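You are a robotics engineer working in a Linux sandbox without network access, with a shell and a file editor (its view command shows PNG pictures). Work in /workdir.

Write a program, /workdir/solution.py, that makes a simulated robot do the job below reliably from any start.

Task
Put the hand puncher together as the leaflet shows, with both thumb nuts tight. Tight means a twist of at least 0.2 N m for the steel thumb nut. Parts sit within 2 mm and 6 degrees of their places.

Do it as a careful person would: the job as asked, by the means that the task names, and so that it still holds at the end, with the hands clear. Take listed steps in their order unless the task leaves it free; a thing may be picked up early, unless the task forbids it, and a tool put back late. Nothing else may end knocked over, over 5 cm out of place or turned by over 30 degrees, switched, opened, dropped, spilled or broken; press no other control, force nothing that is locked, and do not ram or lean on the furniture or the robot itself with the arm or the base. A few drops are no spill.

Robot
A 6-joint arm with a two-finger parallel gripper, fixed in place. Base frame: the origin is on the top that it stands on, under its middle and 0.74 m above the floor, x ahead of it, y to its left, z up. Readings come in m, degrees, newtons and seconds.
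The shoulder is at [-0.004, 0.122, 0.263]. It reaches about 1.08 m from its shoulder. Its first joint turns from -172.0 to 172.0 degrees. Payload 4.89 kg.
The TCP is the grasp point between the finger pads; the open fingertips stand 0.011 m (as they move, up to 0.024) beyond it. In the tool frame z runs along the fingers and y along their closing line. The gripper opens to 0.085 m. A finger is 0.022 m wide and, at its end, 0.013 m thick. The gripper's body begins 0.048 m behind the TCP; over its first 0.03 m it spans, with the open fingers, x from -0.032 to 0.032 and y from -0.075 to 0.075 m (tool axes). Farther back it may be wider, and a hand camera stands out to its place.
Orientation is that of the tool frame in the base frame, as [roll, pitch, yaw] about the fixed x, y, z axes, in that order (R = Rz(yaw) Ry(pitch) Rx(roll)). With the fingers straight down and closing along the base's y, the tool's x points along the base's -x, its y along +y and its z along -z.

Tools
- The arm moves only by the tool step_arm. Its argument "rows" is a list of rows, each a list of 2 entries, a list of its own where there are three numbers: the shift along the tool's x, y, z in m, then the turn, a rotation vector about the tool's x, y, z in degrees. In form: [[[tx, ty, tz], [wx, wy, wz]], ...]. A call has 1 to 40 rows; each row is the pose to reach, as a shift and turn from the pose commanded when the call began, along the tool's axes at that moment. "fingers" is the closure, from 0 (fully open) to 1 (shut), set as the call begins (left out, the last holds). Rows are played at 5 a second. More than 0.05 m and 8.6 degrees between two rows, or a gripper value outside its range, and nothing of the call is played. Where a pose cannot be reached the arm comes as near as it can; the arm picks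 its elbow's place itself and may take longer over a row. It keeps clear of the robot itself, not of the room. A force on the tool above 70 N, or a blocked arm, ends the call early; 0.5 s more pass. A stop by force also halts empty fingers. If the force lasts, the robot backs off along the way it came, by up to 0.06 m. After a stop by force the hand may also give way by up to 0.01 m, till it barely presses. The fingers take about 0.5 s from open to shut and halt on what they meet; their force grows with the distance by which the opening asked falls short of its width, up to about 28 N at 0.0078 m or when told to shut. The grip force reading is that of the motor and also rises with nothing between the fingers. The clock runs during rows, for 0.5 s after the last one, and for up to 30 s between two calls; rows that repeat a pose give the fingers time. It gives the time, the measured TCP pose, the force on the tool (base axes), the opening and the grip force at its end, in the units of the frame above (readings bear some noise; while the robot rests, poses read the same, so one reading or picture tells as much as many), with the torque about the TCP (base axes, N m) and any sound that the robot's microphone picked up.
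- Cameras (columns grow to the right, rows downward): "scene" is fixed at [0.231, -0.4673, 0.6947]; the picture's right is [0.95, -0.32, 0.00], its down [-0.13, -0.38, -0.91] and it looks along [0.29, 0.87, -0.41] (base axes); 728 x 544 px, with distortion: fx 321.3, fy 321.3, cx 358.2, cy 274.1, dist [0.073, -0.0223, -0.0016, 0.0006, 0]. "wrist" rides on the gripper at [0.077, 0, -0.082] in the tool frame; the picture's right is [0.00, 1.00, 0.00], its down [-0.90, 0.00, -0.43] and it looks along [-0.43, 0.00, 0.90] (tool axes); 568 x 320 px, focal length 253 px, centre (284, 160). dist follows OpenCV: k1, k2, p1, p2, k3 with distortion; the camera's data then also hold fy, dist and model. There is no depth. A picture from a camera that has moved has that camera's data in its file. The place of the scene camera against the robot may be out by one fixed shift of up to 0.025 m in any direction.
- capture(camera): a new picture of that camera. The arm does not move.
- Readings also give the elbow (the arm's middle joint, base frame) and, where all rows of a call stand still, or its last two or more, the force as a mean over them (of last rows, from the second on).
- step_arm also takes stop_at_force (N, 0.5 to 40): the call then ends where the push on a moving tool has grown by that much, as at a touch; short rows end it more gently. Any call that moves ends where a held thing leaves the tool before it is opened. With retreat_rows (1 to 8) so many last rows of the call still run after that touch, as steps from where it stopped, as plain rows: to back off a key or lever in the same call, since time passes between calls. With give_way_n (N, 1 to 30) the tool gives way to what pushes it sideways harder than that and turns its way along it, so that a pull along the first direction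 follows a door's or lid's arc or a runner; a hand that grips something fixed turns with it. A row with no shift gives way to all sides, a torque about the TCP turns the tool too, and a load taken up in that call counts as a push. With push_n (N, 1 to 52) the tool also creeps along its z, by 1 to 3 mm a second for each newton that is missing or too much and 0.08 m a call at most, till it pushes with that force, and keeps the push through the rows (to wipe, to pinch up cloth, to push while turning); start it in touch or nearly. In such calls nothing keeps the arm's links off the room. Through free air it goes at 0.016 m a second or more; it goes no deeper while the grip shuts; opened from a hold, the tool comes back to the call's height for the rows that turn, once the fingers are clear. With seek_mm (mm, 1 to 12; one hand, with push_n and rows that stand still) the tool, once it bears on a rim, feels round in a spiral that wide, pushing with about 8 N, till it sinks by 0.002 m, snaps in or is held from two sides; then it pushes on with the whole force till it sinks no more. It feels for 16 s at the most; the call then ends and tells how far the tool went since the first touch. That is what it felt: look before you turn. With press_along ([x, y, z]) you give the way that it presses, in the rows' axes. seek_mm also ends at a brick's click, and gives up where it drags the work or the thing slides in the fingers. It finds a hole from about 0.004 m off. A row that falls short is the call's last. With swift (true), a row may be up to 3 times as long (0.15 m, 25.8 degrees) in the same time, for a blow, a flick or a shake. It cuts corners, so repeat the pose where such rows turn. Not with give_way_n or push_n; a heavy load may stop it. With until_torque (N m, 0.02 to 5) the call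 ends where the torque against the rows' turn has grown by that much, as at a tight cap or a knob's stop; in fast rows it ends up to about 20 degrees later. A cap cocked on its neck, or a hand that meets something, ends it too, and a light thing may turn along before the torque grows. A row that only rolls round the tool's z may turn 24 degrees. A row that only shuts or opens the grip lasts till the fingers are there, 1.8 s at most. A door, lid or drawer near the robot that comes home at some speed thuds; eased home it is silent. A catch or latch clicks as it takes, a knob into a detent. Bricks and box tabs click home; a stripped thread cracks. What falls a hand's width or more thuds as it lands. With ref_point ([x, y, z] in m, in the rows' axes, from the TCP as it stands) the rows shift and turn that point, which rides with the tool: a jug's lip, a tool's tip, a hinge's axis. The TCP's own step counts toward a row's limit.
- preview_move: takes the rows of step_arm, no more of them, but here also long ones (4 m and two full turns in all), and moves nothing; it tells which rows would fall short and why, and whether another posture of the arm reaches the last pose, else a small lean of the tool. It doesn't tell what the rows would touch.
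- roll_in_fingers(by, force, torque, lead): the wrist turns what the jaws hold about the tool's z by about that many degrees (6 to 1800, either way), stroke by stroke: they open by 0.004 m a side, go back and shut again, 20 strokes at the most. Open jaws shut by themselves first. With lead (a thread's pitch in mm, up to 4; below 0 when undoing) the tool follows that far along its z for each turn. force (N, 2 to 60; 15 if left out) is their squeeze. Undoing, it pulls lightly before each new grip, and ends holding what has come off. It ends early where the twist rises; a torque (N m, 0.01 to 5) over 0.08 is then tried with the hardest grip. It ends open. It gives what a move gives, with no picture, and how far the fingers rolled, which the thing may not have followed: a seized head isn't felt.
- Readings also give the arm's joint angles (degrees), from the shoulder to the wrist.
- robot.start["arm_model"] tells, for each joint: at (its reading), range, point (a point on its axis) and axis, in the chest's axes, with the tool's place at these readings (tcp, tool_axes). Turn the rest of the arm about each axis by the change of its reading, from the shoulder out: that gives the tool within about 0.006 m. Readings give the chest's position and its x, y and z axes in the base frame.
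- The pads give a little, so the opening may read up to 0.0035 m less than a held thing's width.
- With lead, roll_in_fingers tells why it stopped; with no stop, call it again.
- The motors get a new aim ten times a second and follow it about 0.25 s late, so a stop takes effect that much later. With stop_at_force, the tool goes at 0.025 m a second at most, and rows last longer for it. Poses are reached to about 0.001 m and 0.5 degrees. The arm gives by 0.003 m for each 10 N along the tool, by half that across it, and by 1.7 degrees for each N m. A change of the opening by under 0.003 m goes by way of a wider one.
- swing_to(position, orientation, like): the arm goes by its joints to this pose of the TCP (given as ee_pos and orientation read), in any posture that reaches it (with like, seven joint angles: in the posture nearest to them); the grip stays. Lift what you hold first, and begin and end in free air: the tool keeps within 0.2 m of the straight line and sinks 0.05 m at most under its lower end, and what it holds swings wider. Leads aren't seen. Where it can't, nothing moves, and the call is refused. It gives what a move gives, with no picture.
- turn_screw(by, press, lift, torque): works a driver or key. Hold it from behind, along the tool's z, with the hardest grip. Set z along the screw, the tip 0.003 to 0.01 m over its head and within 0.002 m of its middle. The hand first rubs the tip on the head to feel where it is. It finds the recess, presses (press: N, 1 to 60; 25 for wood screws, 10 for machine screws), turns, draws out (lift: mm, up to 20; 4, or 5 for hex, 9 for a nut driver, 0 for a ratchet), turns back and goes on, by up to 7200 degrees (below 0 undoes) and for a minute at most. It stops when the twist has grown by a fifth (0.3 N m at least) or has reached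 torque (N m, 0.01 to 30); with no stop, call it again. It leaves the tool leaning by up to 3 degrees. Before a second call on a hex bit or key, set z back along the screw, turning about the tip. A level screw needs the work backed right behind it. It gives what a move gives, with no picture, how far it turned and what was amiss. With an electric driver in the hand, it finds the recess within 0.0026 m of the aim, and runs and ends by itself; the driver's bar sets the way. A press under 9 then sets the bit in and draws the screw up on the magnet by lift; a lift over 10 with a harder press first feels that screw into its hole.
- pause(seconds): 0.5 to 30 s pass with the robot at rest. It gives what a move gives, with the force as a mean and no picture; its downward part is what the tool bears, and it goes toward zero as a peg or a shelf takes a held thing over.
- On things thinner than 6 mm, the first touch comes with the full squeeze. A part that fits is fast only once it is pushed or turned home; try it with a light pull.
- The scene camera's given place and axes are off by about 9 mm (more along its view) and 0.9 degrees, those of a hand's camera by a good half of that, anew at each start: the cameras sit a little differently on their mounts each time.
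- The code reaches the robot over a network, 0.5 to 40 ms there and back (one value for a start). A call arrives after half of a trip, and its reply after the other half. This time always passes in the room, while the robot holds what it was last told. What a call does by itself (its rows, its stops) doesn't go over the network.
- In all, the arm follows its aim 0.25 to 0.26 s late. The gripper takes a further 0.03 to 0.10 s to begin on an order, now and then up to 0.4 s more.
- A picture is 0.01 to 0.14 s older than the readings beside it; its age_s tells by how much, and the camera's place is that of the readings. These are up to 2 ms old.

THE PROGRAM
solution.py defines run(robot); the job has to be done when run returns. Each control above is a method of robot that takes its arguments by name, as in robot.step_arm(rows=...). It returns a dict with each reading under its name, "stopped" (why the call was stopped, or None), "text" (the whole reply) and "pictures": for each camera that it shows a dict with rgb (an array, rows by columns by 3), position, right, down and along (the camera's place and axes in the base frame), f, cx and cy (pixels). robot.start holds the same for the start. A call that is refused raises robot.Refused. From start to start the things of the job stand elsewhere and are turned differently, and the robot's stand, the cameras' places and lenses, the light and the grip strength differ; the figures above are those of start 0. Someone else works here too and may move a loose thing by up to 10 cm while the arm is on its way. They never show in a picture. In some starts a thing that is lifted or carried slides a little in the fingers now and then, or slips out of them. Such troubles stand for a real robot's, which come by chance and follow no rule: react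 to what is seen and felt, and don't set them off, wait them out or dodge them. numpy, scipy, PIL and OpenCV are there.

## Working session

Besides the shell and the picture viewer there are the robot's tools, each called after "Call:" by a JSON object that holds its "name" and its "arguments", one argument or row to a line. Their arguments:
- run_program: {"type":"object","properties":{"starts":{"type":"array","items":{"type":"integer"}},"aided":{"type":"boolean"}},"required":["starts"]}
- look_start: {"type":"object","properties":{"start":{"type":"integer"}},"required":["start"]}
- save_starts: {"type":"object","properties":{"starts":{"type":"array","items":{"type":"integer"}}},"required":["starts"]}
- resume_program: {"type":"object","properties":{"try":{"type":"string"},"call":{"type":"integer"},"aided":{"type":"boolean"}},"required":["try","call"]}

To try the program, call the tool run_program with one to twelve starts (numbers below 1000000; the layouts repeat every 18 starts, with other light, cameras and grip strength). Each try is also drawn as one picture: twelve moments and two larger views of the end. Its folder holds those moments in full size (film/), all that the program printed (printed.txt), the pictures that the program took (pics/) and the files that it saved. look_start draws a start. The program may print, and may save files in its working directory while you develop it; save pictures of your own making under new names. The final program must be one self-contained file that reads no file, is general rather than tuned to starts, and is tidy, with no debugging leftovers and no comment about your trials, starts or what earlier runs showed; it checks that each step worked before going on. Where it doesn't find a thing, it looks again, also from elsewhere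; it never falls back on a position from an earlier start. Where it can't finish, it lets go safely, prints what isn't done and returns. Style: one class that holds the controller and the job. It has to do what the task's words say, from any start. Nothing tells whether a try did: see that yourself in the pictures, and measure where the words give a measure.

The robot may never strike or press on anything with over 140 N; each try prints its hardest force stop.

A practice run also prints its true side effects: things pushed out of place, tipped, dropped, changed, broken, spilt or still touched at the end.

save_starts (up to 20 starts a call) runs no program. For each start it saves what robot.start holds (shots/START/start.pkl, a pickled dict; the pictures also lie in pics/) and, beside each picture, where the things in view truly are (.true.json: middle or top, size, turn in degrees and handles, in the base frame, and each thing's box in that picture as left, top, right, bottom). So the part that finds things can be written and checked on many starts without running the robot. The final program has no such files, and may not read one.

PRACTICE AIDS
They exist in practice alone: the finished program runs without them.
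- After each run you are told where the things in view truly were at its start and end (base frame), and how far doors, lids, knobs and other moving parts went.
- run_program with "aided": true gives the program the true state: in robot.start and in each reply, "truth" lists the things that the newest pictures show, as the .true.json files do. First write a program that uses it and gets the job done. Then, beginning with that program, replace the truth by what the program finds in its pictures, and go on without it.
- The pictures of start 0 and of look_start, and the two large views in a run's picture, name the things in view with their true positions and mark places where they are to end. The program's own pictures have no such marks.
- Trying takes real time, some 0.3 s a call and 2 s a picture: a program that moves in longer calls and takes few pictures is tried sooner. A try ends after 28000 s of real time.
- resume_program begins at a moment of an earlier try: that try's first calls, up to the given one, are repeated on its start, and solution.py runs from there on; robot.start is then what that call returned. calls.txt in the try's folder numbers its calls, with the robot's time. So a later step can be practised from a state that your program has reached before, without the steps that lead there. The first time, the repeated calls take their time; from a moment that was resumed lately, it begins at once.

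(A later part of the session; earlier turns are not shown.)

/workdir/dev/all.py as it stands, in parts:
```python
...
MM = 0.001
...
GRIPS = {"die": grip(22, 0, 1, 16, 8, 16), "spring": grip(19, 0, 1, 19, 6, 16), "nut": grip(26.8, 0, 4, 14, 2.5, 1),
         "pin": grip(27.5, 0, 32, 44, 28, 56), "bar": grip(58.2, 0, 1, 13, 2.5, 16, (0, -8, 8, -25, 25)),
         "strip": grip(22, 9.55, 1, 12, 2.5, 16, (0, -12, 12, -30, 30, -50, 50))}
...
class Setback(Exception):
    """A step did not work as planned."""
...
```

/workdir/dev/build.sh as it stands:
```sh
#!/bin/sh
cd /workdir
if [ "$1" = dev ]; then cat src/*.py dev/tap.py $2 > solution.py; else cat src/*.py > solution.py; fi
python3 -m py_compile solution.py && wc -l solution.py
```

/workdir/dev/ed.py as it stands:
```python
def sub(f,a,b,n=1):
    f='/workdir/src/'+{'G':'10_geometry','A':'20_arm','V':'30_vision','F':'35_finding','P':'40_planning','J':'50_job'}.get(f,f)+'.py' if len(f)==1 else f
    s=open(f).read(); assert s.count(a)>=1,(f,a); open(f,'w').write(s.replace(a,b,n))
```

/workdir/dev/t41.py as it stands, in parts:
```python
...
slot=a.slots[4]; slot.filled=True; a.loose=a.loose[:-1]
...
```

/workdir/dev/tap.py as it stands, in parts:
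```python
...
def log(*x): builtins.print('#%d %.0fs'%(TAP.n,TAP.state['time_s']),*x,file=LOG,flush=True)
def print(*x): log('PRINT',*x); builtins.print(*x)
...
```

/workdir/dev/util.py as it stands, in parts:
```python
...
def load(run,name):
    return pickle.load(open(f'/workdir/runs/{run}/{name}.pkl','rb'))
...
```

```bash
cd /workdir; cat > /tmp/e.py <<'E'
from ed import sub
sub('J','''            if slot.kind == "nut":
                return short''','''            if slot.kind == "nut" and (attempt or short < slot.depth - 1.2 * MM):
                return short''')
sub('J','''        return "torque asked for"''','''        if self.opening < GRIPS["nut"].width / 2:
            raise Setback("the nut is not between the jaws")
        return "torque asked for"''')
E
cd dev; PYTHONPATH=. python3 /tmp/e.py; cat t41.py; grep -n -B12 -A4 "would meet" ../runs/021_start82/log.txt | cut -c1-250; sed -n 205,214p ../runs/021_start82/calls.txt
```

```text
from lib import *
run='021_start82'; a=state(run,212); a.failed_grasps=[]
print([n for n in nums(run) if 205<n<220])
v=loadv(run,212 if 212 in nums(run) else [n for n in nums(run) if n<213][-1],a.mount_error,a.cloth); a.pose=v.tool_p,v.tool_R; a.p,a.R=a.pose
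slot=a.slots[4]; slot.filled=True; a.loose=a.loose[:-1]
pl=plan_view(centre(a.in_place(slot)),.17,a.pose,a.things(),[v]); legs=route(a.pose,pl.pose,.085,a.things(),None); P=[];s=a.pose
for e,st in legs:
    if norm(e[0]-s[0])>1e-4: P+=between(s,e,st); s=e
for i,p in enumerate(P): b=posture(*p); print(i,p[0],p[1][:,2],'%.0f room %.3f'%(b.roll,b.room),b.joints[2],b.joints[0])
65-#185 528s set_down at [ 469.58 -430.54    0.03] tilt 0 low 0.0 cpu0
66-#190 539s inspect nut 0.71 t0/0 d[0.5 -0.8 -0.7] r0.64 cpu2
67-#190 539s choose_grasp direct True lean 0 slant 0 open 41 cost 0.21 cpu1
68-#198 553s see_held [ 0.65  0.07 -0.79] [ 0.01 -4.23  0.  ] model: nut t0/1 d[0.2 -0.2 -0.7] open 26.2 cpu0
69-#199 555s pick support 0.62 open 26.2 cpu0
70-#199 555s     route [110, 110, 96] 66
71-#202 562s see_held [-0.29 -0.01 -1.28] [-0.02  1.42  0.  ] model: nut t0/1 d[0.0 0.3 -0.4] open 26.2 cpu0
72-#202 562s locate_base support 0.94 base t0/0 d[0.1 1.0 -0.1] y-0.2 cpu0
73-#205 568s lower_into True [-0.65  1.14  6.99] cpu0
74-#206 637s     roll_in_fingers  None 1080.0 [ 0.5 -0.2 -0.4]
75-#207 697s     roll_in_fingers  None 900.0 [ 0.  -0.7 -0.8]
76-#208 719s     roll_in_fingers  None 143.0 [ 0.3 -0.5 -0.7]
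77:#213 727s     SOUND ['out of reach, approached as far as the arm can: row 9 (row 9: the arm would meet the robot']
78-#213 727s PRINT Setback: the arm fell short of its aim.
79-#222 741s overview base t0/0 d[-0.0 -0.2 -0.1] y0.2, board 0.85 t0/0 d[0.9 0.5 -0.5] y0.3, leaflet 0.87 t0/0 d[0.8 -2.9 -0.5] y0.0 cpu2
80-#226 749s locate_base support 0.90 base t0/0 d[-0.4 -0.7 -0.1] y0.1 cpu0
81-#226 749s seated None | support 0.33 colour 0.00 !!spring t0/0 d[-448.2 321.0 31.8] off [ 0.11 -0.73 -1.25] cpu0
205 568.5 s step_arm
206 637.1 s roll_in_fingers
207 696.9 s roll_in_fingers
208 719.0 s roll_in_fingers
209 720.9 s step_arm
210 722.0 s step_arm
211 724.1 s step_arm
212 724.1 s capture
213 726.7 s step_arm
214 727.6 s step_arm
```

```bash
cd /workdir; dev/build.sh dev
```

```text
1735 solution.py
```

Call:
{"name": "run_program", "arguments": {
  "starts": [83,84,85,86,87,88,89,90,91,92,93,94],
  "aided": true
}}

```text
start 83: the program ran to its end; ended at 1141 s after 408 calls; force stops 0; side effects: none; picture: runs/024_start83/film.png
truly, at the start (base frame, m): hand punch base middle [0.425, -0.266, 0.027], turned 121.0 degrees; stop strip middle [0.753, -0.563, 0.016], turned -51.0 degrees; guide bar middle [0.685, -0.63, 0.016], turned 135.0 degrees; punch die middle [0.699, -0.442, 0.018], turned -55.0 degrees; rubber spring middle [0.566, -0.612, 0.01], turned -134.0 degrees; punch pin middle [0.625, -0.676, 0.024], turned -115.0 degrees; punch die middle [0.518, -0.524, 0.012], turned -135.0 degrees; rubber spring middle [0.575, -0.43, 0.01], turned -11.0 degrees; punch pin middle [0.465, -0.458, 0.024], turned -105.0 degrees; steel thumb nut middle [0.835, -0.688, 0.008], turned 153.0 degrees; steel thumb nut middle [0.902, -0.601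, 0.008], turned -96.0 degrees
truly, at the end (base frame, m): hand punch base middle [0.424, -0.265, 0.027], turned 121.0 degrees; stop strip middle [0.413, -0.271, 0.024], turned 120.0 degrees; guide bar middle [0.421, -0.267, 0.038], turned 120.0 degrees; rubber spring middle [0.418, -0.228, 0.052], turned -134.0 degrees; punch pin middle [0.419, -0.228, 0.056], turned -115.0 degrees; rubber spring middle [0.453, -0.286, 0.052], turned -11.0 degrees; punch pin middle [0.453, -0.287, 0.056], turned -103.0 degrees; steel thumb nut middle [0.365, -0.209, 0.052], turned 91.0 degrees; steel thumb nut middle [0.444, -0.343, 0.052], turned 31.0 degrees
The hand puncher is assembled and both nuts are tight.

start 84: the program ran to its end; ended at 1370 s after 529 calls; force stops 0; side effects: none; picture: runs/024_start84/film.png
truly, at the start (base frame, m): hand punch base middle [0.492, -0.282, 0.027], turned -92.0 degrees; stop strip middle [0.741, -0.575, 0.016], turned 135.0 degrees; guide bar middle [0.685, -0.63, 0.016], turned 135.0 degrees; punch die middle [0.813, -0.719, 0.009], turned -87.0 degrees; rubber spring middle [0.653, -0.327, 0.01], turned -23.0 degrees; punch pin middle [0.611, -0.397, 0.024], turned 120.0 degrees; punch die middle [0.899, -0.598, 0.009], turned -25.0 degrees; rubber spring middle [0.495, -0.509, 0.01], turned 25.0 degrees; punch pin middle [0.55, -0.455, 0.024], turned -43.0 degrees; steel thumb nut middle [0.388, -0.424, 0.008], turned -33.0 degrees; steel thumb nut middle [0.509, -0.613, 0.008], turned 119.0 degrees
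truly, at the end (base frame, m): hand punch base middle [0.488, -0.281, 0.027], turned -92.0 degrees; stop strip middle [0.501, -0.282, 0.024], turned -91.0 degrees; guide bar middle [0.491, -0.281, 0.038], turned -92.0 degrees; rubber spring middle [0.474, -0.246, 0.052], turned -35.0 degrees; punch pin middle [0.474, -0.247, 0.056], turned 127.0 degrees; rubber spring middle [0.472, -0.315, 0.052], turned 36.0 degrees; punch pin middle [0.473, -0.314, 0.056], turned -35.0 degrees; steel thumb nut middle [0.513, -0.204, 0.052], turned -30.0 degrees; steel thumb nut middle [0.508, -0.36, 0.052], turned 101.0 degrees
Setback: the die is not between the fingers.
Setback: the die is no longer in the fingers.
The hand puncher is assembled and both nuts are tight.

start 85: the program ran to its end; ended at 994 s after 362 calls; force stops 0; side effects: none; picture: runs/024_start85/film.png
truly, at the start (base frame, m): hand punch base middle [0.478, 0.027, 0.027], turned 42.0 degrees; stop strip middle [0.931, 0.037, 0.016], turned 178.0 degrees; guide bar middle [0.951, -0.036, 0.016], turned 1.0 degrees; punch die middle [0.847, -0.147, 0.009], turned 61.0 degrees; rubber spring middle [0.638, -0.143, 0.01], turned -33.0 degrees; punch pin middle [0.974, 0.109, 0.033], turned -98.0 degrees; punch die middle [1.103, 0.116, 0.009], turned 126.0 degrees; rubber spring middle [0.705, -0.092, 0.01], turned -36.0 degrees; punch pin middle [0.761, 0.119, 0.033], turned -27.0 degrees; steel thumb nut middle [0.676, -0.003, 0.008], turned 9.0 degrees; steel thumb nut middle [0.648, 0.11, 0.008], turned -179.0 degrees; punch parts board middle [0.891, 0.031, 0.021], turned 178.0 degrees
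truly, at the end (base frame, m): hand punch base middle [0.476, 0.028, 0.027], turned 43.0 degrees; stop strip middle [0.467, 0.038, 0.024], turned 43.0 degrees; guide bar middle [0.474, 0.03, 0.038], turned 43.0 degrees; rubber spring middle [0.461, -0.006, 0.052], turned -29.0 degrees; punch pin middle [0.511, 0.041, 0.056], turned -113.0 degrees; rubber spring middle [0.51, 0.04, 0.052], turned -36.0 degrees; punch pin middle [0.461, -0.006, 0.056], turned -44.0 degrees; steel thumb nut middle [0.518, 0.097, 0.052], turned -3.0 degrees; steel thumb nut middle [0.403, -0.009, 0.052], turned 141.0 degrees
truly, parts that move: plate cleaner flip lid turns from 0 (shut) to 140 (open) degrees: 125 at the start, 125 to 125 on the way, 125 at the end
The hand puncher is assembled and both nuts are tight.

start 86: the program ran to its end; ended at 1426 s after 572 calls; force stops 0; side effects: none; picture: runs/024_start86/film.png
truly, at the start (base frame, m): hand punch base middle [0.545, 0.132, 0.027], turned -155.0 degrees; stop strip middle [1.061, 0.194, 0.014], turned 166.0 degrees; guide bar middle [0.93, 0.039, 0.016], turned 180.0 degrees; punch die middle [0.717, 0.19, 0.011], turned -92.0 degrees; rubber spring middle [1.078, 0.029, 0.01], turned -34.0 degrees; punch pin middle [0.842, -0.029, 0.024], turned 173.0 degrees; punch die middle [0.763, -0.017, 0.009], turned -5.0 degrees; rubber spring middle [0.597, 0.014, 0.01], turned -158.0 degrees; punch pin middle [0.639, 0.015, 0.024], turned -92.0 degrees; steel thumb nut middle [0.892, 0.224, 0.009], turned -97.0 degrees; steel thumb nut middle [0.813, 0.173, 0.017], turned -55.0 degrees; plate cleaner cap middle [0.55, -0.37, 0.231], turned -165.0 degrees; plate cleaner flip lid middle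 [0.558, -0.399, 0.254], turned to 125.0 degrees (shut 0.0, open 140.0); plate cleaner bottle middle [0.55, -0.37, 0.119], turned -165.0 degrees; leaflet middle [0.781, -0.181, 0.133], turned -178.0 degrees; large printing plate middle [0.275, -0.257, 0.0], turned -180.0 degrees
truly, at the end (base frame, m): hand punch base middle [0.545, 0.132, 0.027], turned -156.0 degrees; guide bar middle [0.546, 0.13, 0.038], turned -155.0 degrees; punch die middle [0.57, 0.16, 0.02], turned -71.0 degrees; rubber spring middle [0.508, 0.132, 0.052], turned 16.0 degrees; punch pin middle [0.508, 0.133, 0.056], turned -147.0 degrees; punch die middle [0.508, 0.132, 0.02], turned -1.0 degrees; rubber spring middle [0.57, 0.16, 0.052], turned -135.0 degrees; punch pin middle [0.57, 0.16, 0.056], turned -67.0 degrees; steel thumb nut middle [0.483, 0.08, 0.052], turned 72.0 degrees; steel thumb nut middle [0.625, 0.144, 0.052], turned -81.0 degrees
truly, parts that move: plate cleaner flip lid turns from 0 (shut) to 140 (open) degrees: 125 at the start, 125 to 125 on the way, 125 at the end
Setback: the pin is no longer in the fingers.
Setback: the pin is no longer in the fingers.
The hand puncher is assembled and both nuts are tight.

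start 87: the program ran to its end; ended at 1293 s after 519 calls; force stops 0; side effects: none; picture: runs/024_start87/film.png
truly, at the start (base frame, m): hand punch base middle [0.616, 0.027, 0.027], turned -93.0 degrees; stop strip middle [1.091, 0.145, 0.012], turned -150.0 degrees; guide bar middle [0.93, -0.011, 0.016], turned 180.0 degrees; punch die middle [0.974, -0.095, 0.009], turned -154.0 degrees; rubber spring middle [0.703, 0.162, 0.01], turned -71.0 degrees; punch pin middle [0.926, 0.123, 0.033], turned 86.0 degrees; punch die middle [0.823, 0.046, 0.018], turned -1.0 degrees; rubber spring middle [0.7, 0.081, 0.01], turned -136.0 degrees; punch pin middle [0.525, 0.036, 0.024], turned 109.0 degrees; steel thumb nut middle [0.787, 0.18, 0.008], turned 20.0 degrees; steel thumb nut middle [0.701, 0.022, 0.008], turned -178.0 degrees; plate cleaner cap middle [0.55, -0.42, 0.231], turned -165.0 degrees; plate cleaner flip lid middle [0.558, -0.449, 0.254], turned to 125.0 degrees (shut 0.0, open 140.0)
truly, at the end (base frame, m): hand punch base middle [0.614, 0.027, 0.027], turned -93.0 degrees; stop strip middle [0.626, 0.026, 0.024], turned -93.0 degrees; guide bar middle [0.616, 0.027, 0.038], turned -93.0 degrees; rubber spring middle [0.597, -0.006, 0.052], turned -79.0 degrees; punch pin middle [0.597, -0.006, 0.056], turned -159.0 degrees; rubber spring middle [0.6, 0.062, 0.052], turned -129.0 degrees; punch pin middle [0.601, 0.062, 0.056], turned 116.0 degrees; steel thumb nut middle [0.631, -0.052, 0.052], turned -65.0 degrees; steel thumb nut middle [0.64, 0.104, 0.052], turned 145.0 degrees
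truly, parts that move: plate cleaner flip lid turns from 0 (shut) to 140 (open) degrees: 125 at the start, 125 to 125 on the way, 125 at the end
Setback: the bar is no longer in the fingers.
Setback: the pin is not between the fingers.
The hand puncher is assembled and both nuts are tight.

start 88: the program ran to its end; ended at 1315 s after 496 calls; force stops 0; side effects: none; picture: runs/024_start88/film.png
truly, at the start (base frame, m): hand punch base middle [0.597, -0.198, 0.027], turned 24.0 degrees; stop strip middle [0.907, -0.499, 0.016], turned 136.0 degrees; guide bar middle [0.88, -0.625, 0.016], turned 165.0 degrees; punch die middle [0.8, -0.369, 0.018], turned 123.0 degrees; rubber spring middle [0.722, -0.242, 0.01], turned 177.0 degrees; punch pin middle [0.742, -0.446, 0.035], turned 136.0 degrees; punch die middle [0.782, -0.469, 0.018], turned -129.0 degrees; rubber spring middle [0.728, -0.551, 0.01], turned -48.0 degrees; punch pin middle [0.615, -0.465, 0.024], turned 42.0 degrees; steel thumb nut middle [0.853, -0.32, 0.017], turned -95.0 degrees; steel thumb nut middle [0.68, -0.407, 0.008], turned -179.0 degrees; plate cleaner cap middle [0.269, -0.58, 0.231], turned 150.0 degrees; plate cleaner bottle middle [0.269, -0.58, 0.119], turned 150.0 degrees
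truly, at the end (base frame, m): hand punch base middle [0.596, -0.196, 0.027], turned 23.0 degrees; stop strip middle [0.592, -0.185, 0.024], turned 23.0 degrees; guide bar middle [0.596, -0.194, 0.038], turned 23.0 degrees; punch pin middle [0.634, -0.197, 0.056], turned 139.0 degrees; punch pin middle [0.572, -0.224, 0.056], turned 65.0 degrees; steel thumb nut middle [0.516, -0.207, 0.052], turned -134.0 degrees; steel thumb nut middle [0.659, -0.145, 0.052], turned 180.0 degrees
Setback: something lies where the bar was to be put down.
Setback: something lies where the bar was to be put down.
Setback: the nut is not where it was.
The hand puncher is assembled and both nuts are tight.

start 89: the program ran to its end; ended at 1017 s after 365 calls; force stops 0; side effects: none; picture: runs/024_start89/film.png
truly, at the start (base frame, m): hand punch base middle [0.501, 0.112, 0.027], turned 130.0 degrees; stop strip middle [1.074, 0.167, 0.013], turned 42.0 degrees; guide bar middle [0.93, 0.039, 0.016], turned 180.0 degrees; punch die middle [0.9, -0.033, 0.009], turned 97.0 degrees; rubber spring middle [0.799, 0.168, 0.019], turned -75.0 degrees; punch pin middle [0.958, -0.054, 0.024], turned 45.0 degrees; punch die middle [0.616, -0.067, 0.009], turned -123.0 degrees; rubber spring middle [0.819, 0.228, 0.01], turned 2.0 degrees; punch pin middle [0.742, 0.14, 0.033], turned -25.0 degrees; steel thumb nut middle [0.668, 0.0, 0.008], turned 132.0 degrees; steel thumb nut middle [0.665, 0.198, 0.008], turned -26.0 degrees; plate cleaner cap middle [0.55, -0.37, 0.231], turned -165.0 degrees; plate cleaner flip lid middle [0.558, -0.399, 0.254], turned to 125.0 degrees (shut 0.0, open 140.0); plate cleaner bottle middle [0.55, -0.37, 0.119],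 turned -165.0 degrees; large printing plate middle [0.276, -0.256, 0.0], turned -180.0 degrees
truly, at the end (base frame, m): hand punch base middle [0.499, 0.111, 0.027], turned 130.0 degrees; stop strip middle [0.49, 0.104, 0.024], turned 131.0 degrees; guide bar middle [0.498, 0.11, 0.038], turned 130.0 degrees; rubber spring middle [0.534, 0.095, 0.052], turned -84.0 degrees; punch pin middle [0.49, 0.147, 0.056], turned 55.0 degrees; rubber spring middle [0.489, 0.147, 0.052], turned -6.0 degrees; punch pin middle [0.533, 0.095, 0.056], turned -34.0 degrees; steel thumb nut middle [0.432, 0.157, 0.052], turned 117.0 degrees; steel thumb nut middle [0.533, 0.038, 0.052], turned -81.0 degrees
truly, parts that move: plate cleaner flip lid turns from 0 (shut) to 140 (open) degrees: 125 at the start, 125 to 125 on the way, 125 at the end
The hand puncher is assembled and both nuts are tight.

start 90: the program ran to its end; ended at 1571 s after 533 calls; force stops 0; side effects: none; picture: runs/024_start90/film.png
truly, at the start (base frame, m): hand punch base middle [0.455, 0.092, 0.027], turned 171.0 degrees; stop strip middle [0.936, 0.107, 0.016], turned 177.0 degrees; guide bar middle [0.974, -0.001, 0.016], turned 162.0 degrees; punch die middle [0.801, -0.056, 0.009], turned -116.0 degrees; rubber spring middle [0.584, 0.0, 0.01], turned -10.0 degrees; punch pin middle [0.955, 0.212, 0.024], turned -128.0 degrees; punch die middle [1.091, 0.12, 0.009], turned -179.0 degrees; rubber spring middle [0.669, 0.119, 0.01], turned -77.0 degrees; punch pin middle [0.833, 0.209, 0.016], turned 176.0 degrees; steel thumb nut middle [0.692, -0.003, 0.008], turned 81.0 degrees; steel thumb nut middle [0.616, 0.134, 0.008], turned 78.0 degrees; plate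 cleaner cap middle [0.55, -0.37, 0.231], turned -165.0 degrees; plate cleaner bottle middle [0.55, -0.37, 0.119], turned -165.0 degrees; large printing plate middle [0.276, -0.256, 0.0], turned -180.0 degrees; leaflet middle [0.906, -0.195, 0.133], turned 177.0 degrees
truly, at the end (base frame, m): hand punch base middle [0.453, 0.092, 0.027], turned 170.0 degrees; stop strip middle [0.45, 0.08, 0.024], turned 170.0 degrees; guide bar middle [0.453, 0.089, 0.038], turned 169.0 degrees; rubber spring middle [0.491, 0.101, 0.052], turned 4.0 degrees; punch pin middle [0.423, 0.114, 0.056], turned -99.0 degrees; punch die middle [0.422, 0.113, 0.02], turned -155.0 degrees; rubber spring middle [0.423, 0.113, 0.052], turned -87.0 degrees; punch pin middle [0.491, 0.101, 0.057], turned -166.0 degrees; steel thumb nut middle [0.373, 0.084, 0.052], turned 55.0 degrees; steel thumb nut middle [0.526, 0.056, 0.052], turned 21.0 degrees; plate cleaner cap middle [0.55, -0.37, 0.231], turned -165.0 degrees
truly, parts that move: plate cleaner flip lid turns from 0 (shut) to 140 (open) degrees: 125 at the start, 125 to 125 on the way, 125 at the end
Setback: a nut did not come tight.
Setback: a nut did not come tight.
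The hand puncher is assembled and both nuts are tight.

start 91: the program ran to its end; ended at 1271 s after 477 calls; force stops 0; side effects: none; picture: runs/024_start91/film.png
truly, at the start (base frame, m): hand punch base middle [0.49, 0.054, 0.027], turned 173.0 degrees; stop strip middle [0.997, 0.085, 0.015], turned -38.0 degrees; guide bar middle [0.934, -0.113, 0.014], turned 153.0 degrees; punch die middle [0.791, -0.079, 0.018], turned 62.0 degrees; rubber spring middle [0.78, -0.13, 0.01], turned 40.0 degrees; punch pin middle [0.527, -0.077, 0.024], turned 56.0 degrees; punch die middle [0.869, 0.126, 0.009], turned -144.0 degrees; rubber spring middle [0.612, -0.14, 0.01], turned 113.0 degrees; punch pin middle [0.65, -0.04, 0.014], turned -93.0 degrees; steel thumb nut middle [0.666, -0.105, 0.008], turned 69.0 degrees; steel thumb nut middle [0.793, 0.069, 0.017], turned -82.0 degrees; plate cleaner cap middle [0.5, -0.47, 0.231], turned -165.0 degrees; leaflet middle [0.793, -0.325, 0.133], turned -174.0 degrees; plate cleaner flip lid middle [0.508, -0.499, 0.254], turned to 125.0 degrees (shut 0.0, open 140.0); plate cleaner bottle middle [0.5, -0.47, 0.119], turned -165.0 degrees; punch parts board middle [0.84, 0.01, 0.021], turned -180.0 degrees
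truly, at the end (base frame, m): hand punch base middle [0.489, 0.056, 0.027], turned 171.0 degrees; guide bar middle [0.488, 0.053, 0.038], turned 171.0 degrees; punch die middle [0.525, 0.065, 0.02], turned 79.0 degrees; rubber spring middle [0.457, 0.076, 0.052], turned 47.0 degrees; punch pin middle [0.525, 0.065, 0.056], turned 67.0 degrees; punch die middle [0.458, 0.075, 0.02], turned -152.0 degrees; rubber spring middle [0.525, 0.065, 0.052], turned 125.0 degrees; punch pin middle [0.457, 0.075, 0.056], turned -134.0 degrees; steel thumb nut middle [0.563, 0.022, 0.052], turned -143.0 degrees; steel thumb nut middle [0.409, 0.045, 0.052], turned 5.0 degrees
truly, parts that move: plate cleaner flip lid turns from 0 (shut) to 140 (open) degrees: 125 at the start, 125 to 125 on the way, 125 at the end
Setback: the die is no longer in the fingers.
Setback: the spring is not where it was.
The hand puncher is assembled and both nuts are tight.

start 92: the program ran to its end; ended at 1174 s after 615 calls; force stops 0; side effects: none; picture: runs/024_start92/film.png
truly, at the start (base frame, m): hand punch base middle [0.541, -0.181, 0.027], turned -40.0 degrees; stop strip middle [0.902, -0.59, 0.014], turned 135.0 degrees; guide bar middle [0.756, -0.559, 0.016], turned 135.0 degrees; punch die middle [0.744, -0.627, 0.009], turned -57.0 degrees; rubber spring middle [0.601, -0.418, 0.01], turned 167.0 degrees; punch pin middle [0.556, -0.448, 0.024], turned 158.0 degrees; punch die middle [0.646, -0.318, 0.009], turned 143.0 degrees; rubber spring middle [0.825, -0.489, 0.019], turned -92.0 degrees; punch pin middle [0.924, -0.497, 0.033], turned 89.0 degrees; steel thumb nut middle [0.584, -0.334, 0.008], turned 81.0 degrees; steel thumb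 nut middle [0.696, -0.242, 0.008], turned -34.0 degrees; punch parts board middle [0.778, -0.481, 0.021], turned 135.0 degrees
truly, at the end (base frame, m): hand punch base middle [0.541, -0.181, 0.027], turned -40.0 degrees; stop strip middle [0.964, -0.65, 0.007], turned 135.0 degrees; guide bar middle [0.485, -0.366, 0.007], turned 90.0 degrees; punch die middle [0.557, -0.214, 0.02], turned -58.0 degrees; rubber spring middle [0.601, -0.418, 0.01], turned 167.0 degrees; punch pin middle [0.556, -0.448, 0.024], turned 158.0 degrees; punch die middle [0.505, -0.17, 0.02], turned 163.0 degrees; rubber spring middle [0.825, -0.489, 0.019], turned -92.0 degrees; punch pin middle [0.653, -0.305, 0.015], turned 112.0 degrees; steel thumb nut middle [0.584, -0.334, 0.008], turned 81.0 degrees; steel thumb nut middle [0.696, -0.242, 0.008], turned -34.0 degrees
Setback: the strip is not between the fingers.
Setback: the strip cannot be grasped as it lies.
Setback: the strip cannot be grasped as it lies.
Setback: the strip cannot be grasped as it lies.
Setback: the strip cannot be grasped as it lies.
Setback: the strip cannot be grasped as it lies.
Setback: the strip cannot be grasped as it lies.
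Not done: fit a strip, fit a bar, fit a nut, fit a nut, fit a spring, fit a spring, fit a pin, fit a pin, tighten a nut, tighten a nut.

start 93: the program ran to its end; ended at 1462 s after 552 calls; force stops 0; side effects: none; picture: runs/024_start93/film.png
truly, at the start (base frame, m): hand punch base middle [0.445, 0.005, 0.027], turned -162.0 degrees; stop strip middle [0.93, 0.017, 0.016], turned 180.0 degrees; guide bar middle [0.965, -0.087, 0.016], turned 175.0 degrees; punch die middle [0.928, 0.065, 0.018], turned -64.0 degrees; rubber spring middle [0.739, 0.126, 0.01], turned -54.0 degrees; punch pin middle [0.906, 0.127, 0.024], turned 117.0 degrees; punch die middle [1.113, 0.048, 0.009], turned -151.0 degrees; rubber spring middle [0.64, 0.124, 0.01], turned -109.0 degrees; punch pin middle [0.636, -0.094, 0.024], turned -41.0 degrees; steel thumb nut middle [0.642, -0.006, 0.008], turned 168.0 degrees; steel thumb nut middle [0.762, -0.144, 0.008], turned -23.0 degrees
truly, at the end (base frame, m): hand punch base middle [0.442, 0.007, 0.027], turned -163.0 degrees; stop strip middle [0.447, -0.004, 0.025], turned -163.0 degrees; guide bar middle [0.444, 0.005, 0.038], turned -163.0 degrees; rubber spring middle [0.406, 0.013, 0.052], turned -65.0 degrees; punch pin middle [0.407, 0.013, 0.056], turned 94.0 degrees; rubber spring middle [0.471, 0.032, 0.052], turned -114.0 degrees; punch pin middle [0.471, 0.032, 0.056], turned -24.0 degrees; steel thumb nut middle [0.523, 0.009, 0.052], turned 145.0 degrees; steel thumb nut middle [0.374, -0.036, 0.052], turned -55.0 degrees; plate cleaner cap middle [0.55, -0.47, 0.231], turned -165.0 degrees
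truly, parts that move: plate cleaner flip lid turns from 0 (shut) to 140 (open) degrees: 125 at the start, 125 to 125 on the way, 125 at the end
Setback: the die is no longer in the fingers.
Setback: the die is not between the fingers.
Setback: the die is no longer in the fingers.
The hand puncher is assembled and both nuts are tight.

start 94: the program ran to its end; ended at 1492 s after 670 calls; force stops 0; side effects: hp nut0 on the floor; picture: runs/024_start94/film.png
truly, at the start (base frame, m): hand punch base middle [0.493, 0.013, 0.027], turned -94.0 degrees; stop strip middle [0.88, 0.004, 0.016], turned 178.0 degrees; guide bar middle [0.985, -0.077, 0.016], turned 178.0 degrees; punch die middle [0.765, -0.207, 0.009], turned 43.0 degrees; rubber spring middle [0.797, -0.053, 0.019], turned 84.0 degrees; punch pin middle [0.792, 0.061, 0.033], turned 130.0 degrees; punch die middle [0.676, 0.121, 0.009], turned 46.0 degrees; rubber spring middle [1.027, 0.075, 0.01], turned -103.0 degrees; punch pin middle [0.65, -0.052, 0.024], turned 14.0 degrees; steel thumb nut middle [0.797, -0.149, 0.008], turned 170.0 degrees; steel thumb nut middle [0.623, -0.117, 0.008], turned -34.0 degrees
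truly, at the end (base frame, m): hand punch base middle [0.491, 0.015, 0.027], turned -93.0 degrees; stop strip middle [0.504, 0.013, 0.025], turned -93.0 degrees; guide bar middle [0.494, 0.015, 0.038], turned -93.0 degrees; rubber spring middle [0.797, -0.053, 0.019], turned 84.0 degrees; punch pin middle [0.792, 0.061, 0.033], turned 130.0 degrees; rubber spring middle [1.027, 0.075, 0.01], turned -103.0 degrees; punch pin middle [0.65, -0.052, 0.024], turned 14.0 degrees; steel thumb nut middle [0.517, 0.092, 0.052], turned -24.0 degrees; plate cleaner cap middle [0.5, -0.47, 0.231], turned -165.0 degrees; plate cleaner flip lid middle [0.508, -0.499, 0.254], turned to 125.0 degrees (shut 0.0, open 140.0); plate cleaner bottle middle [0.5, -0.47, 0.119], turned -165.0 degrees
truly, parts that move: plate cleaner flip lid turns from 0 (shut) to 140 (open) degrees: 125 at the start, 125 to 125 on the way, 125 at the end
Setback: the die is no longer in the fingers.
Setback: the nut is no longer in the fingers.
Setback: the nut is no longer in the fingers.
Setback: the nut is not where it was.
Setback: the nut is not where it was.
Setback: the nut is not where it was.
Setback: the nut is not where it was.
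Setback: the nut is not where it was.
Not done: fit a nut, fit a spring, fit a spring, fit a pin, fit a pin, tighten a nut, tighten a nut.
```

```bash
cd /workdir; python3 dev/sum.py 024 | cut -c1-170 | grep -v "t0/180\|t180/0" | head -90
```

```text
84 #84 183s PRINT Setback: the die is not between the fingers.
84 #130 279s choose_grasp None cpu1
84 #184 395s PRINT Setback: the die is no longer in the fingers.
86 #29 survey !!die 0.72 t81/90 d[2.4 -0.3 -0.8]
86 #392 1092s PRINT Setback: the pin is no longer in the fingers.
86 #445 survey !!pin 0.54 t20/71 d[-9.3 -17.4 -12.7]
86 #459 1210s PRINT Setback: the pin is no longer in the fingers.
87 #28 survey strip 0.80 t2/3 d[-0.9 1.0 4.6]
87 #147 307s PRINT Setback: the bar is no longer in the fingers.
87 #258 inspect !!nut 0.73 t12/0 d[0.3 -0.3 -0.2]
87 #418 1105s PRINT Setback: the pin is not between the fingers.
88 #31 survey !!nut 0.73 t18/0 d[-0.8 1.5 4.3]
88 #131 272s pick support 0.34 open 59.7 cpu0
88 #133 282s PRINT Setback: something lies where the bar was to be put down.
88 #135 288s PRINT Setback: something lies where the bar was to be put down.
88 #218 survey !!nut 0.46 t83/5 d[-307.9 250.0 5.0]
88 #277 743s locate_base support 0.88 base t0/0 d[1.7 -1.1 -0.1] y0.2 cpu0
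88 #281 751s PRINT Setback: the nut is not where it was.
88 #294 773s locate_base support 0.92 base t0/0 d[2.1 -1.0 -0.1] y0.1 cpu0
88 #298 778s locate_base support 0.90 base t0/0 d[2.3 -1.2 -0.1] y0.3 cpu0
88 #356 1028s locate_base support 0.89 base t0/0 d[1.9 -0.8 -0.1] y0.4 cpu0
90 #263 946s PRINT Setback: a nut did not come tight.
90 #335 1153s PRINT Setback: a nut did not come tight.
91 #43 101s PRINT Setback: the die is no longer in the fingers.
91 #320 980s PRINT Setback: the spring is not where it was.
91 #431 inspect pin 0.59 t95/93 d[0.9 -0.2 0.5]
92 #31 survey !!strip 0.76 t11/5 d[-2.6 2.0 -5.5]
92 #94 198s PRINT Setback: the strip is not between the fingers.
92 #150 307s choose_grasp None cpu1
92 #176 364s choose_grasp None cpu2
92 #199 420s choose_grasp None cpu2
92 #199 420s PRINT Setback: the strip cannot be grasped as it lies.
92 #268 550s choose_grasp None cpu1
92 #268 550s PRINT Setback: the strip cannot be grasped as it lies.
92 #353 705s choose_grasp None cpu1
92 #353 705s PRINT Setback: the strip cannot be grasped as it lies.
92 #439 858s choose_grasp None cpu1
92 #439 858s PRINT Setback: the strip cannot be grasped as it lies.
92 #525 1011s choose_grasp None cpu1
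92 #525 1011s PRINT Setback: the strip cannot be grasped as it lies.
92 #611 1164s choose_grasp None cpu1
92 #611 1164s PRINT Setback: the strip cannot be grasped as it lies.
92 #615 1174s PRINT Not done: fit a strip, fit a bar, fit a nut, fit a nut, fit a spring, fit a spring, fit a pin, fit a pin, tighten
93 #30 survey die 0.66 t0/0 d[-2.5 -0.1 -0.5]
93 #44 97s PRINT Setback: the die is no longer in the fingers.
93 #99 209s PRINT Setback: the die is not between the fingers.
93 #199 398s PRINT Setback: the die is no longer in the fingers.
94 #28 survey nut 0.73 t0/0 d[1.5 -2.4 -0.6]
94 #28 survey nut 0.71 t0/0 d[1.0 -2.4 -0.6]
94 #67 144s PRINT Setback: the die is no longer in the fingers.
94 #108 survey nut 0.72 t0/0 d[-0.3 -2.5 -0.6]
94 #135 284s seated ok | support 0.84 colour 0.52 !!die t1/180 d[-0.3 0.6 0.0] off [-0.22  0.41  0.14] cpu0
94 #238 639s PRINT Setback: the nut is no longer in the fingers.
94 #311 798s PRINT Setback: the nut is no longer in the fingers.
94 #312 800s     SOUND ['heard: thud']
94 #378 survey !!nut 0.44 t79/0 d[-156.2 -202.0 -39.4]
94 #382 960s PRINT Setback: the nut is not where it was.
94 #449 survey !!nut 0.42 t77/0 d[-156.8 -201.9 -39.4]
94 #453 1092s PRINT Setback: the nut is not where it was.
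94 #520 survey !!nut 0.43 t84/0 d[-287.0 -203.5 -38.9]
94 #524 1223s PRINT Setback: the nut is not where it was.
94 #591 survey !!nut 0.42 t78/0 d[-157.4 -202.0 -39.1]
94 #595 1351s PRINT Setback: the nut is not where it was.
94 #662 survey !!nut 0.43 t75/0 d[-156.2 -202.0 -39.4]
94 #666 1484s PRINT Setback: the nut is not where it was.
94 #670 1492s PRINT Not done: fit a nut, fit a spring, fit a spring, fit a pin, fit a pin, tighten a nut, tighten a nut.
```

```bash
cd /workdir; grep -n "" runs/024_start94/log.txt | sed -n '/nut is no longer/,$p' | cut -c1-330 | head -50; grep -B8 -m1 "nut is no longer" runs/024_start94/log.txt | cut -c1-200
```

```text
74:#238 639s PRINT Setback: the nut is no longer in the fingers.
75:#247 652s overview base t0/0 d[0.2 0.8 -0.1] y0.0, board 0.77 t0/0 d[0.1 -0.3 -0.5] y0.5, leaflet 0.85 t0/0 d[1.2 -1.7 -0.5] y-0.3 cpu1
76:#251 660s locate_base support 0.90 base t0/0 d[0.2 0.0 -0.1] y-0.2 cpu0
77:#251 660s seated None | support 0.28 colour 0.86 !!nut t1/1 d[-113.0 50.3 46.4] off [ 0.06 -1.64  2.02] cpu0
78:#255 664s locate_base support 0.91 base t0/0 d[0.3 0.3 -0.1] y0.0 cpu0
79:#255 664s seated ok | support 0.72 colour 0.97 nut t1/0 d[0.4 -0.5 1.3] off [-0.   -0.57  0.95] cpu0
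80:#279 694s survey board 0.83 t0/0 d[0.1 0.1 -0.5] y0.5, leaflet 0.88 t0/0 d[1.4 -2.0 -0.5] y-0.3, spring 0.88 t0/0 d[-0.1 1.0 0.0], spring 0.82 t0/0 d[0.1 0.1 -0.0], pin 0.79 t0/0 d[0.4 -0.7 0.3], !!nut 0.76 t0/180 d[0.0 0.8 -0.7], pin 0.71 t0/0 d[0.7 0.1 0.3] cpu22
81:#283 722s inspect nut t180/180 d[-0.1 -0.3 -0.7] r0.86 cpu1
82:#283 722s choose_grasp direct False lean 51 slant 129 open 41 cost 4.53 cpu11
83:#291 748s see_held [ 1.05  0.07 -1.94] [ 0.01 -1.23  0.01] model: nut t180/180 d[0.4 -0.1 -0.7] open 27.0 cpu0
84:#292 750s pick support 0.67 open 27.0 cpu0
85:#292 750s     route [100, 100, 56] 65
86:#296 764s set_down at [614.83  17.82  13.68] tilt 90 low 0.7 cpu0
87:#301 776s inspect nut 0.64 t93/90 d[-0.7 -0.5 -0.0] r0.61 cpu1
88:#301 776s choose_grasp direct False lean 36 slant 57 open 41 cost 2.33 cpu1
89:#309 792s see_held [ 0.71  0.07 -1.59] [0.01 1.73 0.02] model: nut t94/90 d[-0.4 -0.8 0.5] open 26.2 cpu0
90:#310 794s pick support 0.67 open 26.2 cpu0
91:#310 794s     route [70, 70, 54] 68
92:#311 798s     step_arm  stopped in row 22: the held thing left the tool; the commanded pose is  [-0.1  0.2  0.3]
93:#311 798s PRINT Setback: the nut is no longer in the fingers.
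94:#312 800s     SOUND ['heard: thud']
95:#320 811s overview base t0/0 d[0.2 0.6 -0.1] y-0.0, board 0.77 t0/0 d[0.2 -0.3 -0.5] y0.5, leaflet 0.86 t0/0 d[1.3 -1.5 -0.5] y-0.2 cpu1
96:#324 818s locate_base support 0.90 base t0/0 d[-0.1 0.1 -0.1] y-0.3 cpu0
97:#324 818s seated None | support 0.28 colour 0.85 !!nut t1/1 d[-114.7 50.1 50.6] off [-1.03 -1.83  6.21] cpu0
98:#328 823s locate_base support 0.91 base t0/0 d[0.4 0.1 -0.1] y-0.0 cpu0
99:#328 823s seated ok | support 0.72 colour 0.97 nut t1/0 d[1.0 -0.3 -0.1] off [ 0.65 -0.13 -0.42] cpu0
100:#378 921s survey board 0.82 t0/0 d[0.0 -0.0 -0.4] y0.5, leaflet 0.86 t0/0 d[1.3 -1.5 -0.5] y-0.4, spring 0.89 t0/0 d[-0.1 0.9 0.0], spring 0.83 t0/0 d[-0.3 0.1 0.0], pin 0.80 t0/0 d[0.4 -0.4 0.3], pin 0.70 t0/0 d[0.1 0.3 0.3], !!nut 0.44 t79/0 d[-156.2 -202.0 -39.4] cpu64
101:#382 960s PRINT Setback: the nut is not where it was.
102:#391 974s overview base t0/0 d[0.1 0.7 -0.1] y0.0, board 0.77 t0/0 d[0.1 -0.2 -0.4] y0.5, leaflet 0.85 t0/0 d[1.0 -1.5 -0.5] y-0.3 cpu1
103:#395 981s locate_base support 0.91 base t0/0 d[0.0 0.2 -0.1] y-0.3 cpu0
104:#395 981s seated None | support 0.25 colour 0.84 !!nut t0/1 d[-114.4 51.1 51.5] off [-0.86 -0.96  7.11] cpu0
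105:#399 986s locate_base support 0.91 base t0/0 d[0.4 0.5 -0.1] y-0.0 cpu0
106:#399 986s seated ok | support 0.70 colour 0.97 nut t1/0 d[1.0 -0.2 -0.3] off [ 0.57 -0.34 -0.67] cpu0
107:#449 1055s survey board 0.83 t0/0 d[0.0 -0.0 -0.4] y0.5, leaflet 0.88 t0/0 d[1.0 -1.5 -0.5] y-0.4, spring 0.90 t0/0 d[-0.2 1.0 0.0], spring 0.83 t0/0 d[-0.3 0.2 0.0], pin 0.80 t0/0 d[0.2 -0.4 0.3], pin 0.69 t0/0 d[0.4 0.4 0.3], !!nut 0.42 t77/0 d[-156.8 -201.9 -39.4] cpu30
108:#453 1092s PRINT Setback: the nut is not where it was.
109:#462 1106s overview base t0/0 d[0.1 1.1 -0.1] y-0.0, board 0.77 t0/0 d[-0.0 -0.2 -0.4] y0.5, leaflet 0.86 t0/0 d[1.4 -1.6 -0.5] y-0.2 cpu1
110:#466 1113s locate_base support 0.91 base t0/0 d[0.0 0.4 -0.1] y-0.2 cpu0
111:#466 1113s seated None | support 0.29 colour 0.84 !!nut t0/1 d[-114.6 51.0 52.7] off [-1.27 -1.37  8.33] cpu0
112:#470 1118s locate_base support 0.90 base t0/0 d[0.5 0.4 -0.1] y-0.1 cpu0
113:#470 1118s seated ok | support 0.72 colour 0.97 nut t1/0 d[0.9 -0.5 -0.1] off [ 0.37 -0.6  -0.39] cpu0
114:#520 1186s survey board 0.83 t0/0 d[0.0 -0.0 -0.3] y0.5, leaflet 0.86 t0/0 d[1.1 -1.5 -0.5] y-0.4, spring 0.89 t0/0 d[-0.3 0.8 0.0], spring 0.82 t0/0 d[-0.1 0.0 0.0], pin 0.79 t0/0 d[0.4 -0.4 0.3], pin 0.70 t0/0 d[0.1 0.2 0.3], !!nut 0.43 t84/0 d[-287.0 -203.5 -38.9] cpu35
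115:#524 1223s PRINT Setback: the nut is not where it was.
116:#533 1236s overview base t0/0 d[0.2 0.9 -0.1] y0.1, board 0.78 t0/0 d[-0.1 -0.3 -0.3] y0.5, leaflet 0.86 t0/0 d[1.2 -1.5 -0.5] y-0.3 cpu1
117:#537 1243s locate_base support 0.89 base t0/0 d[0.1 0.3 -0.1] y-0.2 cpu0
118:#537 1243s seated None | support 0.26 colour 0.85 !!nut t0/1 d[-114.3 51.2 51.2] off [-1.08 -0.91  6.84] cpu0
119:#541 1248s locate_base support 0.90 base t0/0 d[0.4 0.3 -0.1] y-0.0 cpu0
120:#541 1248s seated ok | support 0.70 colour 0.97 nut t1/0 d[0.9 -0.3 -0.1] off [ 0.5 -0.3 -0.4] cpu0
121:#591 1316s survey board 0.83 t0/0 d[0.0 -0.0 -0.3] y0.5, leaflet 0.86 t0/0 d[0.9 -1.5 -0.5] y-0.4, spring 0.89 t0/0 d[-0.1 0.9 0.0], spring 0.82 t0/0 d[-0.1 0.2 0.0], pin 0.79 t0/0 d[0.1 -0.4 0.3], pin 0.70 t0/0 d[0.1 0.3 0.3], !!nut 0.42 t78/0 d[-157.4 -202.0 -39.1] cpu27
122:#595 1351s PRINT Setback: the nut is not where it was.
123:#604 1365s overview base t0/0 d[-0.0 0.7 -0.1] y0.0, board 0.77 t0/0 d[-0.2 -0.5 -0.3] y0.5, leaflet 0.86 t0/0 d[1.2 -1.9 -0.5] y-0.2 cpu1
#224 612s locate_base support 0.92 base t0/0 d[-0.0 0.2 -0.1] y0.1 cpu0
#224 612s seated ok | support 0.75 colour 0.97 nut t2/0 d[-0.1 -0.9 0.9] off [-0.3  -0.66  0.55] cpu0
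#228 621s inspect nut 0.71 t0/0 d[0.8 -1.2 -0.6] r0.81 cpu1
#228 621s choose_grasp direct True lean 0 slant 0 open 41 cost 0.02 cpu0
#236 634s see_held [-0.52  0.01  0.14] [-0.01 -3.59 -0.  ] model: nut t0/2 d[0.6 -0.3 -0.6] open 26.7 cpu0
#237 636s pick support 0.61 open 26.7 cpu0
#237 636s     route [100, 100, 95] 66
#238 639s     step_arm  stopped in row 11: the held thing left the tool; the commanded pose is  [ 0.   0.1 -0.8]
#238 639s PRINT Setback: the nut is no longer in the fingers.
```

```bash
cd /workdir; awk '{n=substr($1,2)+0} n>=118 && n<=150' runs/024_start88/log.txt | cut -c1-200; awk '{n=substr($1,2)+0} n>=195 && n<=345' runs/024_start90/log.txt | grep -v "survey\|overview\|locate" | cut -c1-170
```

```text
#121 251s inspect bar 0.84 t1/0 d[-0.3 0.7 0.7] y0.0 r1.08 cpu1
#121 251s choose_grasp direct False lean 33 slant 33 open 86 cost 6.36 cpu2
#130 270s see_held [ 0.05 -0.08 -2.22] [-0.03  1.28 -0.41] model: bar t1/0 d[-0.6 0.5 0.6] y-2.9 open 60.8 cpu0
#131 272s pick support 0.34 open 59.7 cpu0
#131 272s     route [120, 120, 57] 70
#133 282s PRINT Setback: something lies where the bar was to be put down.
#133 282s     route [60, 60, 57] 40
#135 288s PRINT Setback: something lies where the bar was to be put down.
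#145 304s overview base t0/0 d[0.4 -0.7 -0.1] y-0.3, board 0.83 t0/0 d[0.1 0.2 -0.5] y-0.3, leaflet 0.82 t0/0 d[0.8 -4.3 -0.5] y0.2 cpu1
#149 310s locate_base support 0.97 base t0/0 d[1.0 -0.4 -0.1] y-0.3 cpu0
#149 310s seated None | support 0.36 colour 0.48 !!bar t2/5 d[-106.7 131.5 20.5] y-7.2 off [-0.18  0.34 -2.53] cpu0
#197 565s seated ok | support 0.76 colour 0.95 nut t0/0 d[0.7 -0.2 -0.9] off [-0.77 -0.2  -1.21] cpu0
#201 572s inspect nut 0.70 t0/0 d[-0.1 -0.6 -0.6] r0.69 cpu2
#201 572s choose_grasp direct True lean 0 slant 0 open 41 cost 0.43 cpu0
#209 586s see_held [ 0.   -0.06  0.45] [-0.02 -4.7  -0.  ] model: nut t0/1 d[-0.1 -0.6 -0.6] open 26.5 cpu0
#210 588s pick support 0.55 open 26.5 cpu0
#210 588s     route [110, 110, 97] 66
#213 596s see_held [-0.38  0.08  1.04] [ 0.02 -3.95  0.  ] model: nut t0/1 d[-0.1 -1.1 -0.9] open 26.5 cpu0
#217 607s     step_arm seek stopped in row 2: it sank and bears again, or is held from two sides;   [ 0.9  0.2 -0.8]
#218 608s lower_into True [-0.57 -0.56  6.79] cpu0
#219 676s     roll_in_fingers  None 1160.0 [-0.7 -0.4 -0.4]
#220 735s     roll_in_fingers  None 900.0 [-0.6  0.   0.8]
#226 746s seated ok | support 0.77 colour 0.92 nut t1/0 d[0.8 -0.2 1.5] off [ 0.17 -1.02  2.15] cpu0
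#230 751s seated ok | support 0.78 colour 0.91 nut t1/0 d[0.7 -0.3 1.7] off [-0.28 -0.2   1.37] cpu0
#236 784s     roll_in_fingers  the twist at the wrist rose to the torque asked for 80.0 [-0.2  0.1 -0.9]
#237 807s     roll_in_fingers  None 90.0 [ 0.5  0.6 -0.1]
#238 826s     roll_in_fingers  the twist at the wrist rose to the torque asked for 17.0 [ 0.7  0.3 -0.1]
#244 834s seated ok | support 0.79 colour 0.92 nut t1/0 d[-0.1 0.5 1.7] off [-0.11 -0.05  1.31] cpu0
#248 841s seated ok | support 0.73 colour 0.93 nut t1/0 d[0.8 0.2 1.2] off [ 0.11 -0.8   1.77] cpu0
#254 864s     roll_in_fingers  the twist at the wrist rose to the torque asked for 86.0 [-0.5  0.  -0.2]
#255 894s     roll_in_fingers  None 90.0 [-0.1  0.2  0.9]
#256 914s     roll_in_fingers  None 90.0 [-0.2  0.   0. ]
#257 937s     roll_in_fingers  None 90.0 [ 0.   0.4 -0.3]
#263 946s seated ok | support 0.77 colour 0.89 nut t2/0 d[0.9 -0.5 0.5] off [-0.12 -0.64  0.13] cpu0
#263 946s PRINT Setback: a nut did not come tight.
#276 968s seated None | support 0.31 colour 0.00 !!spring t1/0 d[-160.3 112.6 43.9] off [0.02 0.19 1.88] cpu0
#280 972s seated None | support 0.48 colour 0.00 !!spring t0/0 d[-91.5 101.0 39.8] off [ 1.87  0.29 -2.21] cpu0
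#284 977s seated ok | support 0.79 colour 0.95 nut t1/0 d[0.6 -0.1 -0.1] off [-0.43 -0.66 -0.47] cpu0
#288 982s seated ok | support 0.80 colour 0.92 nut t2/0 d[0.6 0.4 0.2] off [-0.5   0.14 -0.21] cpu0
#320 1053s seated ok | support 0.77 colour 0.94 nut t1/0 d[0.7 0.2 1.8] off [-0.09 -0.82  1.4 ] cpu0
#326 1074s     roll_in_fingers  the twist at the wrist rose to the torque asked for 2.0 [ 0.5 -0.2 -0.5]
#327 1092s     roll_in_fingers  None 90.0 [-0.3 -1.   0.1]
#328 1114s     roll_in_fingers  None 90.0 [0.3 0.5 0. ]
#329 1144s     roll_in_fingers  None 90.0 [-0.4 -0.2  0.1]
#335 1153s seated ok | support 0.79 colour 0.90 nut t0/0 d[0.3 0.5 -0.3] off [-0.26 -0.29 -0.64] cpu0
#335 1153s PRINT Setback: a nut did not come tight.
```

```bash
cd /workdir; awk '{n=substr($1,2)+0} n>=345 && n<=430' runs/024_start90/log.txt | grep "roll_in\|PRINT" | cut -c1-170;  awk '{n=substr($1,2)+0} n>=160 && n<=195' runs/024_start90/log.txt | grep "roll_in\|PRINT\|lower" | cut -c1-170; python3 - <<'E'
import glob,re,collections
C=collections.Counter()
for f in sorted(glob.glob('/workdir/runs/0[12]*_start*/log.txt')):
    if int(f.split('/')[-2][:3])<13: continue
    s=''
    for l in open(f):
        if 'roll_in' in l:
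            m=re.search(r'roll_in_fingers\s+(.*?) (-?[\d.]+) \[',l)
            if m: s+=('T' if 'asked' in m[1] else 'n' if m[1]=='None' else '?')+str(int(float(m[2])))+' '
        elif s and s[-2]!='|' and 'seated' in l: s+='| '
    if re.search(r'n90 ',s) and 'n90 ' in s: print(f.split('/')[-2],s)
    C[bool(s)]+=1
print(C)
E
python3 - <<'E'
import pickle,glob
o=pickle.load(open(sorted(glob.glob('/workdir/runs/024_start90/v2[4]*.pkl'))[0],'rb'))
import sys
for s in (83,84,85,86,87,88,89,90,91,93):
    g=[pickle.load(open(f,'rb'))['state'] for f in sorted(glob.glob(f'/workdir/runs/024_start{s}/v0[3-6]*.pkl'))]
    print(s,max(x['grip_force'] for x in g))
E
```

```text
#413 1304s     roll_in_fingers  the twist at the wrist rose to the torque asked for 2.0 [ 0.2 -0.1 -0.4]
#414 1312s     roll_in_fingers  None 90.0 [0.2 0.1 0. ]
#415 1346s     roll_in_fingers  the twist at the wrist rose to the torque asked for 60.0 [ 0.4  0.1 -0.5]
#163 366s lower_into True [ 0.12 -0.28  0.06] cpu0
#189 410s lower_into True [ 0.48 -0.35  6.95] cpu0
#190 472s     roll_in_fingers  None 1170.0 [0.4 0.2 0.3]
#191 557s     roll_in_fingers  the twist at the wrist rose to the torque asked for 1014.0 [-0.2 -0.3 -0.6]
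013_start54 n1140 n900 | n1010 n1080 T184 | T164 n90 T2 | T2 T60 | 
013_start56 n1040 n1080 | n1020 n1080 T64 | T64 n90 T1 | T2 T1 | 
013_start59 n1060 n1090 T21 | n1080 n1080 T21 | T165 n90 T2 | T2 n90 T59 | 
019_start65 n1120 n1080 n46 | n1000 n1080 T205 | T85 n90 T29 | T1 n90 T60 | 
019_start68 n980 n1080 T135 | n970 n1080 T184 | T89 n90 T29 | T2 n90 T21 | 
020_start69 n1090 n1080 T11 | n1150 n900 T120 | T22 n90 T2 | T17 n90 T1 | 
020_start72 n1170 n900 T142 | n1100 T1031 | T2 T2 | T205 n90 T0 | 
020_start76 n1100 n1056 | n900 n1080 n41 n41 n70 T59 | T110 n90 T2 | T2 T2 | 
021_start75 n1200 n1080 T31 | n1130 T1031 | T2 n90 n90 T59 | T61 n90 T2 | 
021_start78 n1120 T1032 | n1070 n900 T208 | T2 n90 T1 | T2 T2 | 
021_start80 n1170 n949 | n1110 n991 T63 | T59 T2 | T203 n90 T62 | 
024_start83 n1150 n1080 T112 | n1000 n1080 | T2 T1 | T124 n90 T60 | 
024_start88 n1120 T1032 | n1210 n900 n194 | T2 n90 T2 | T2 T45 | 
024_start89 n1110 n1080 | n1040 n1080 T42 | T11 n90 T0 | T1 T1 | 
024_start90 n1170 T1014 | n1160 n900 | T80 n90 T17 | T86 n90 n90 n90 | T2 n90 n90 n90 | T2 n90 T60 | 
024_start91 n1140 n1080 T135 | n1090 n900 T440 | T17 n90 T1 | T11 T1 | 
024_start93 n1200 n858 | n1130 n1023 | T119 n90 T2 | T179 n90 n90 T17 | 
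Counter({True: 38, False: 11})
83 30.0
84 35.2
85 25.8
86 38.6
87 43.9
88 26.7
89 30.0
90 21.9
91 22.3
93 23.0
```

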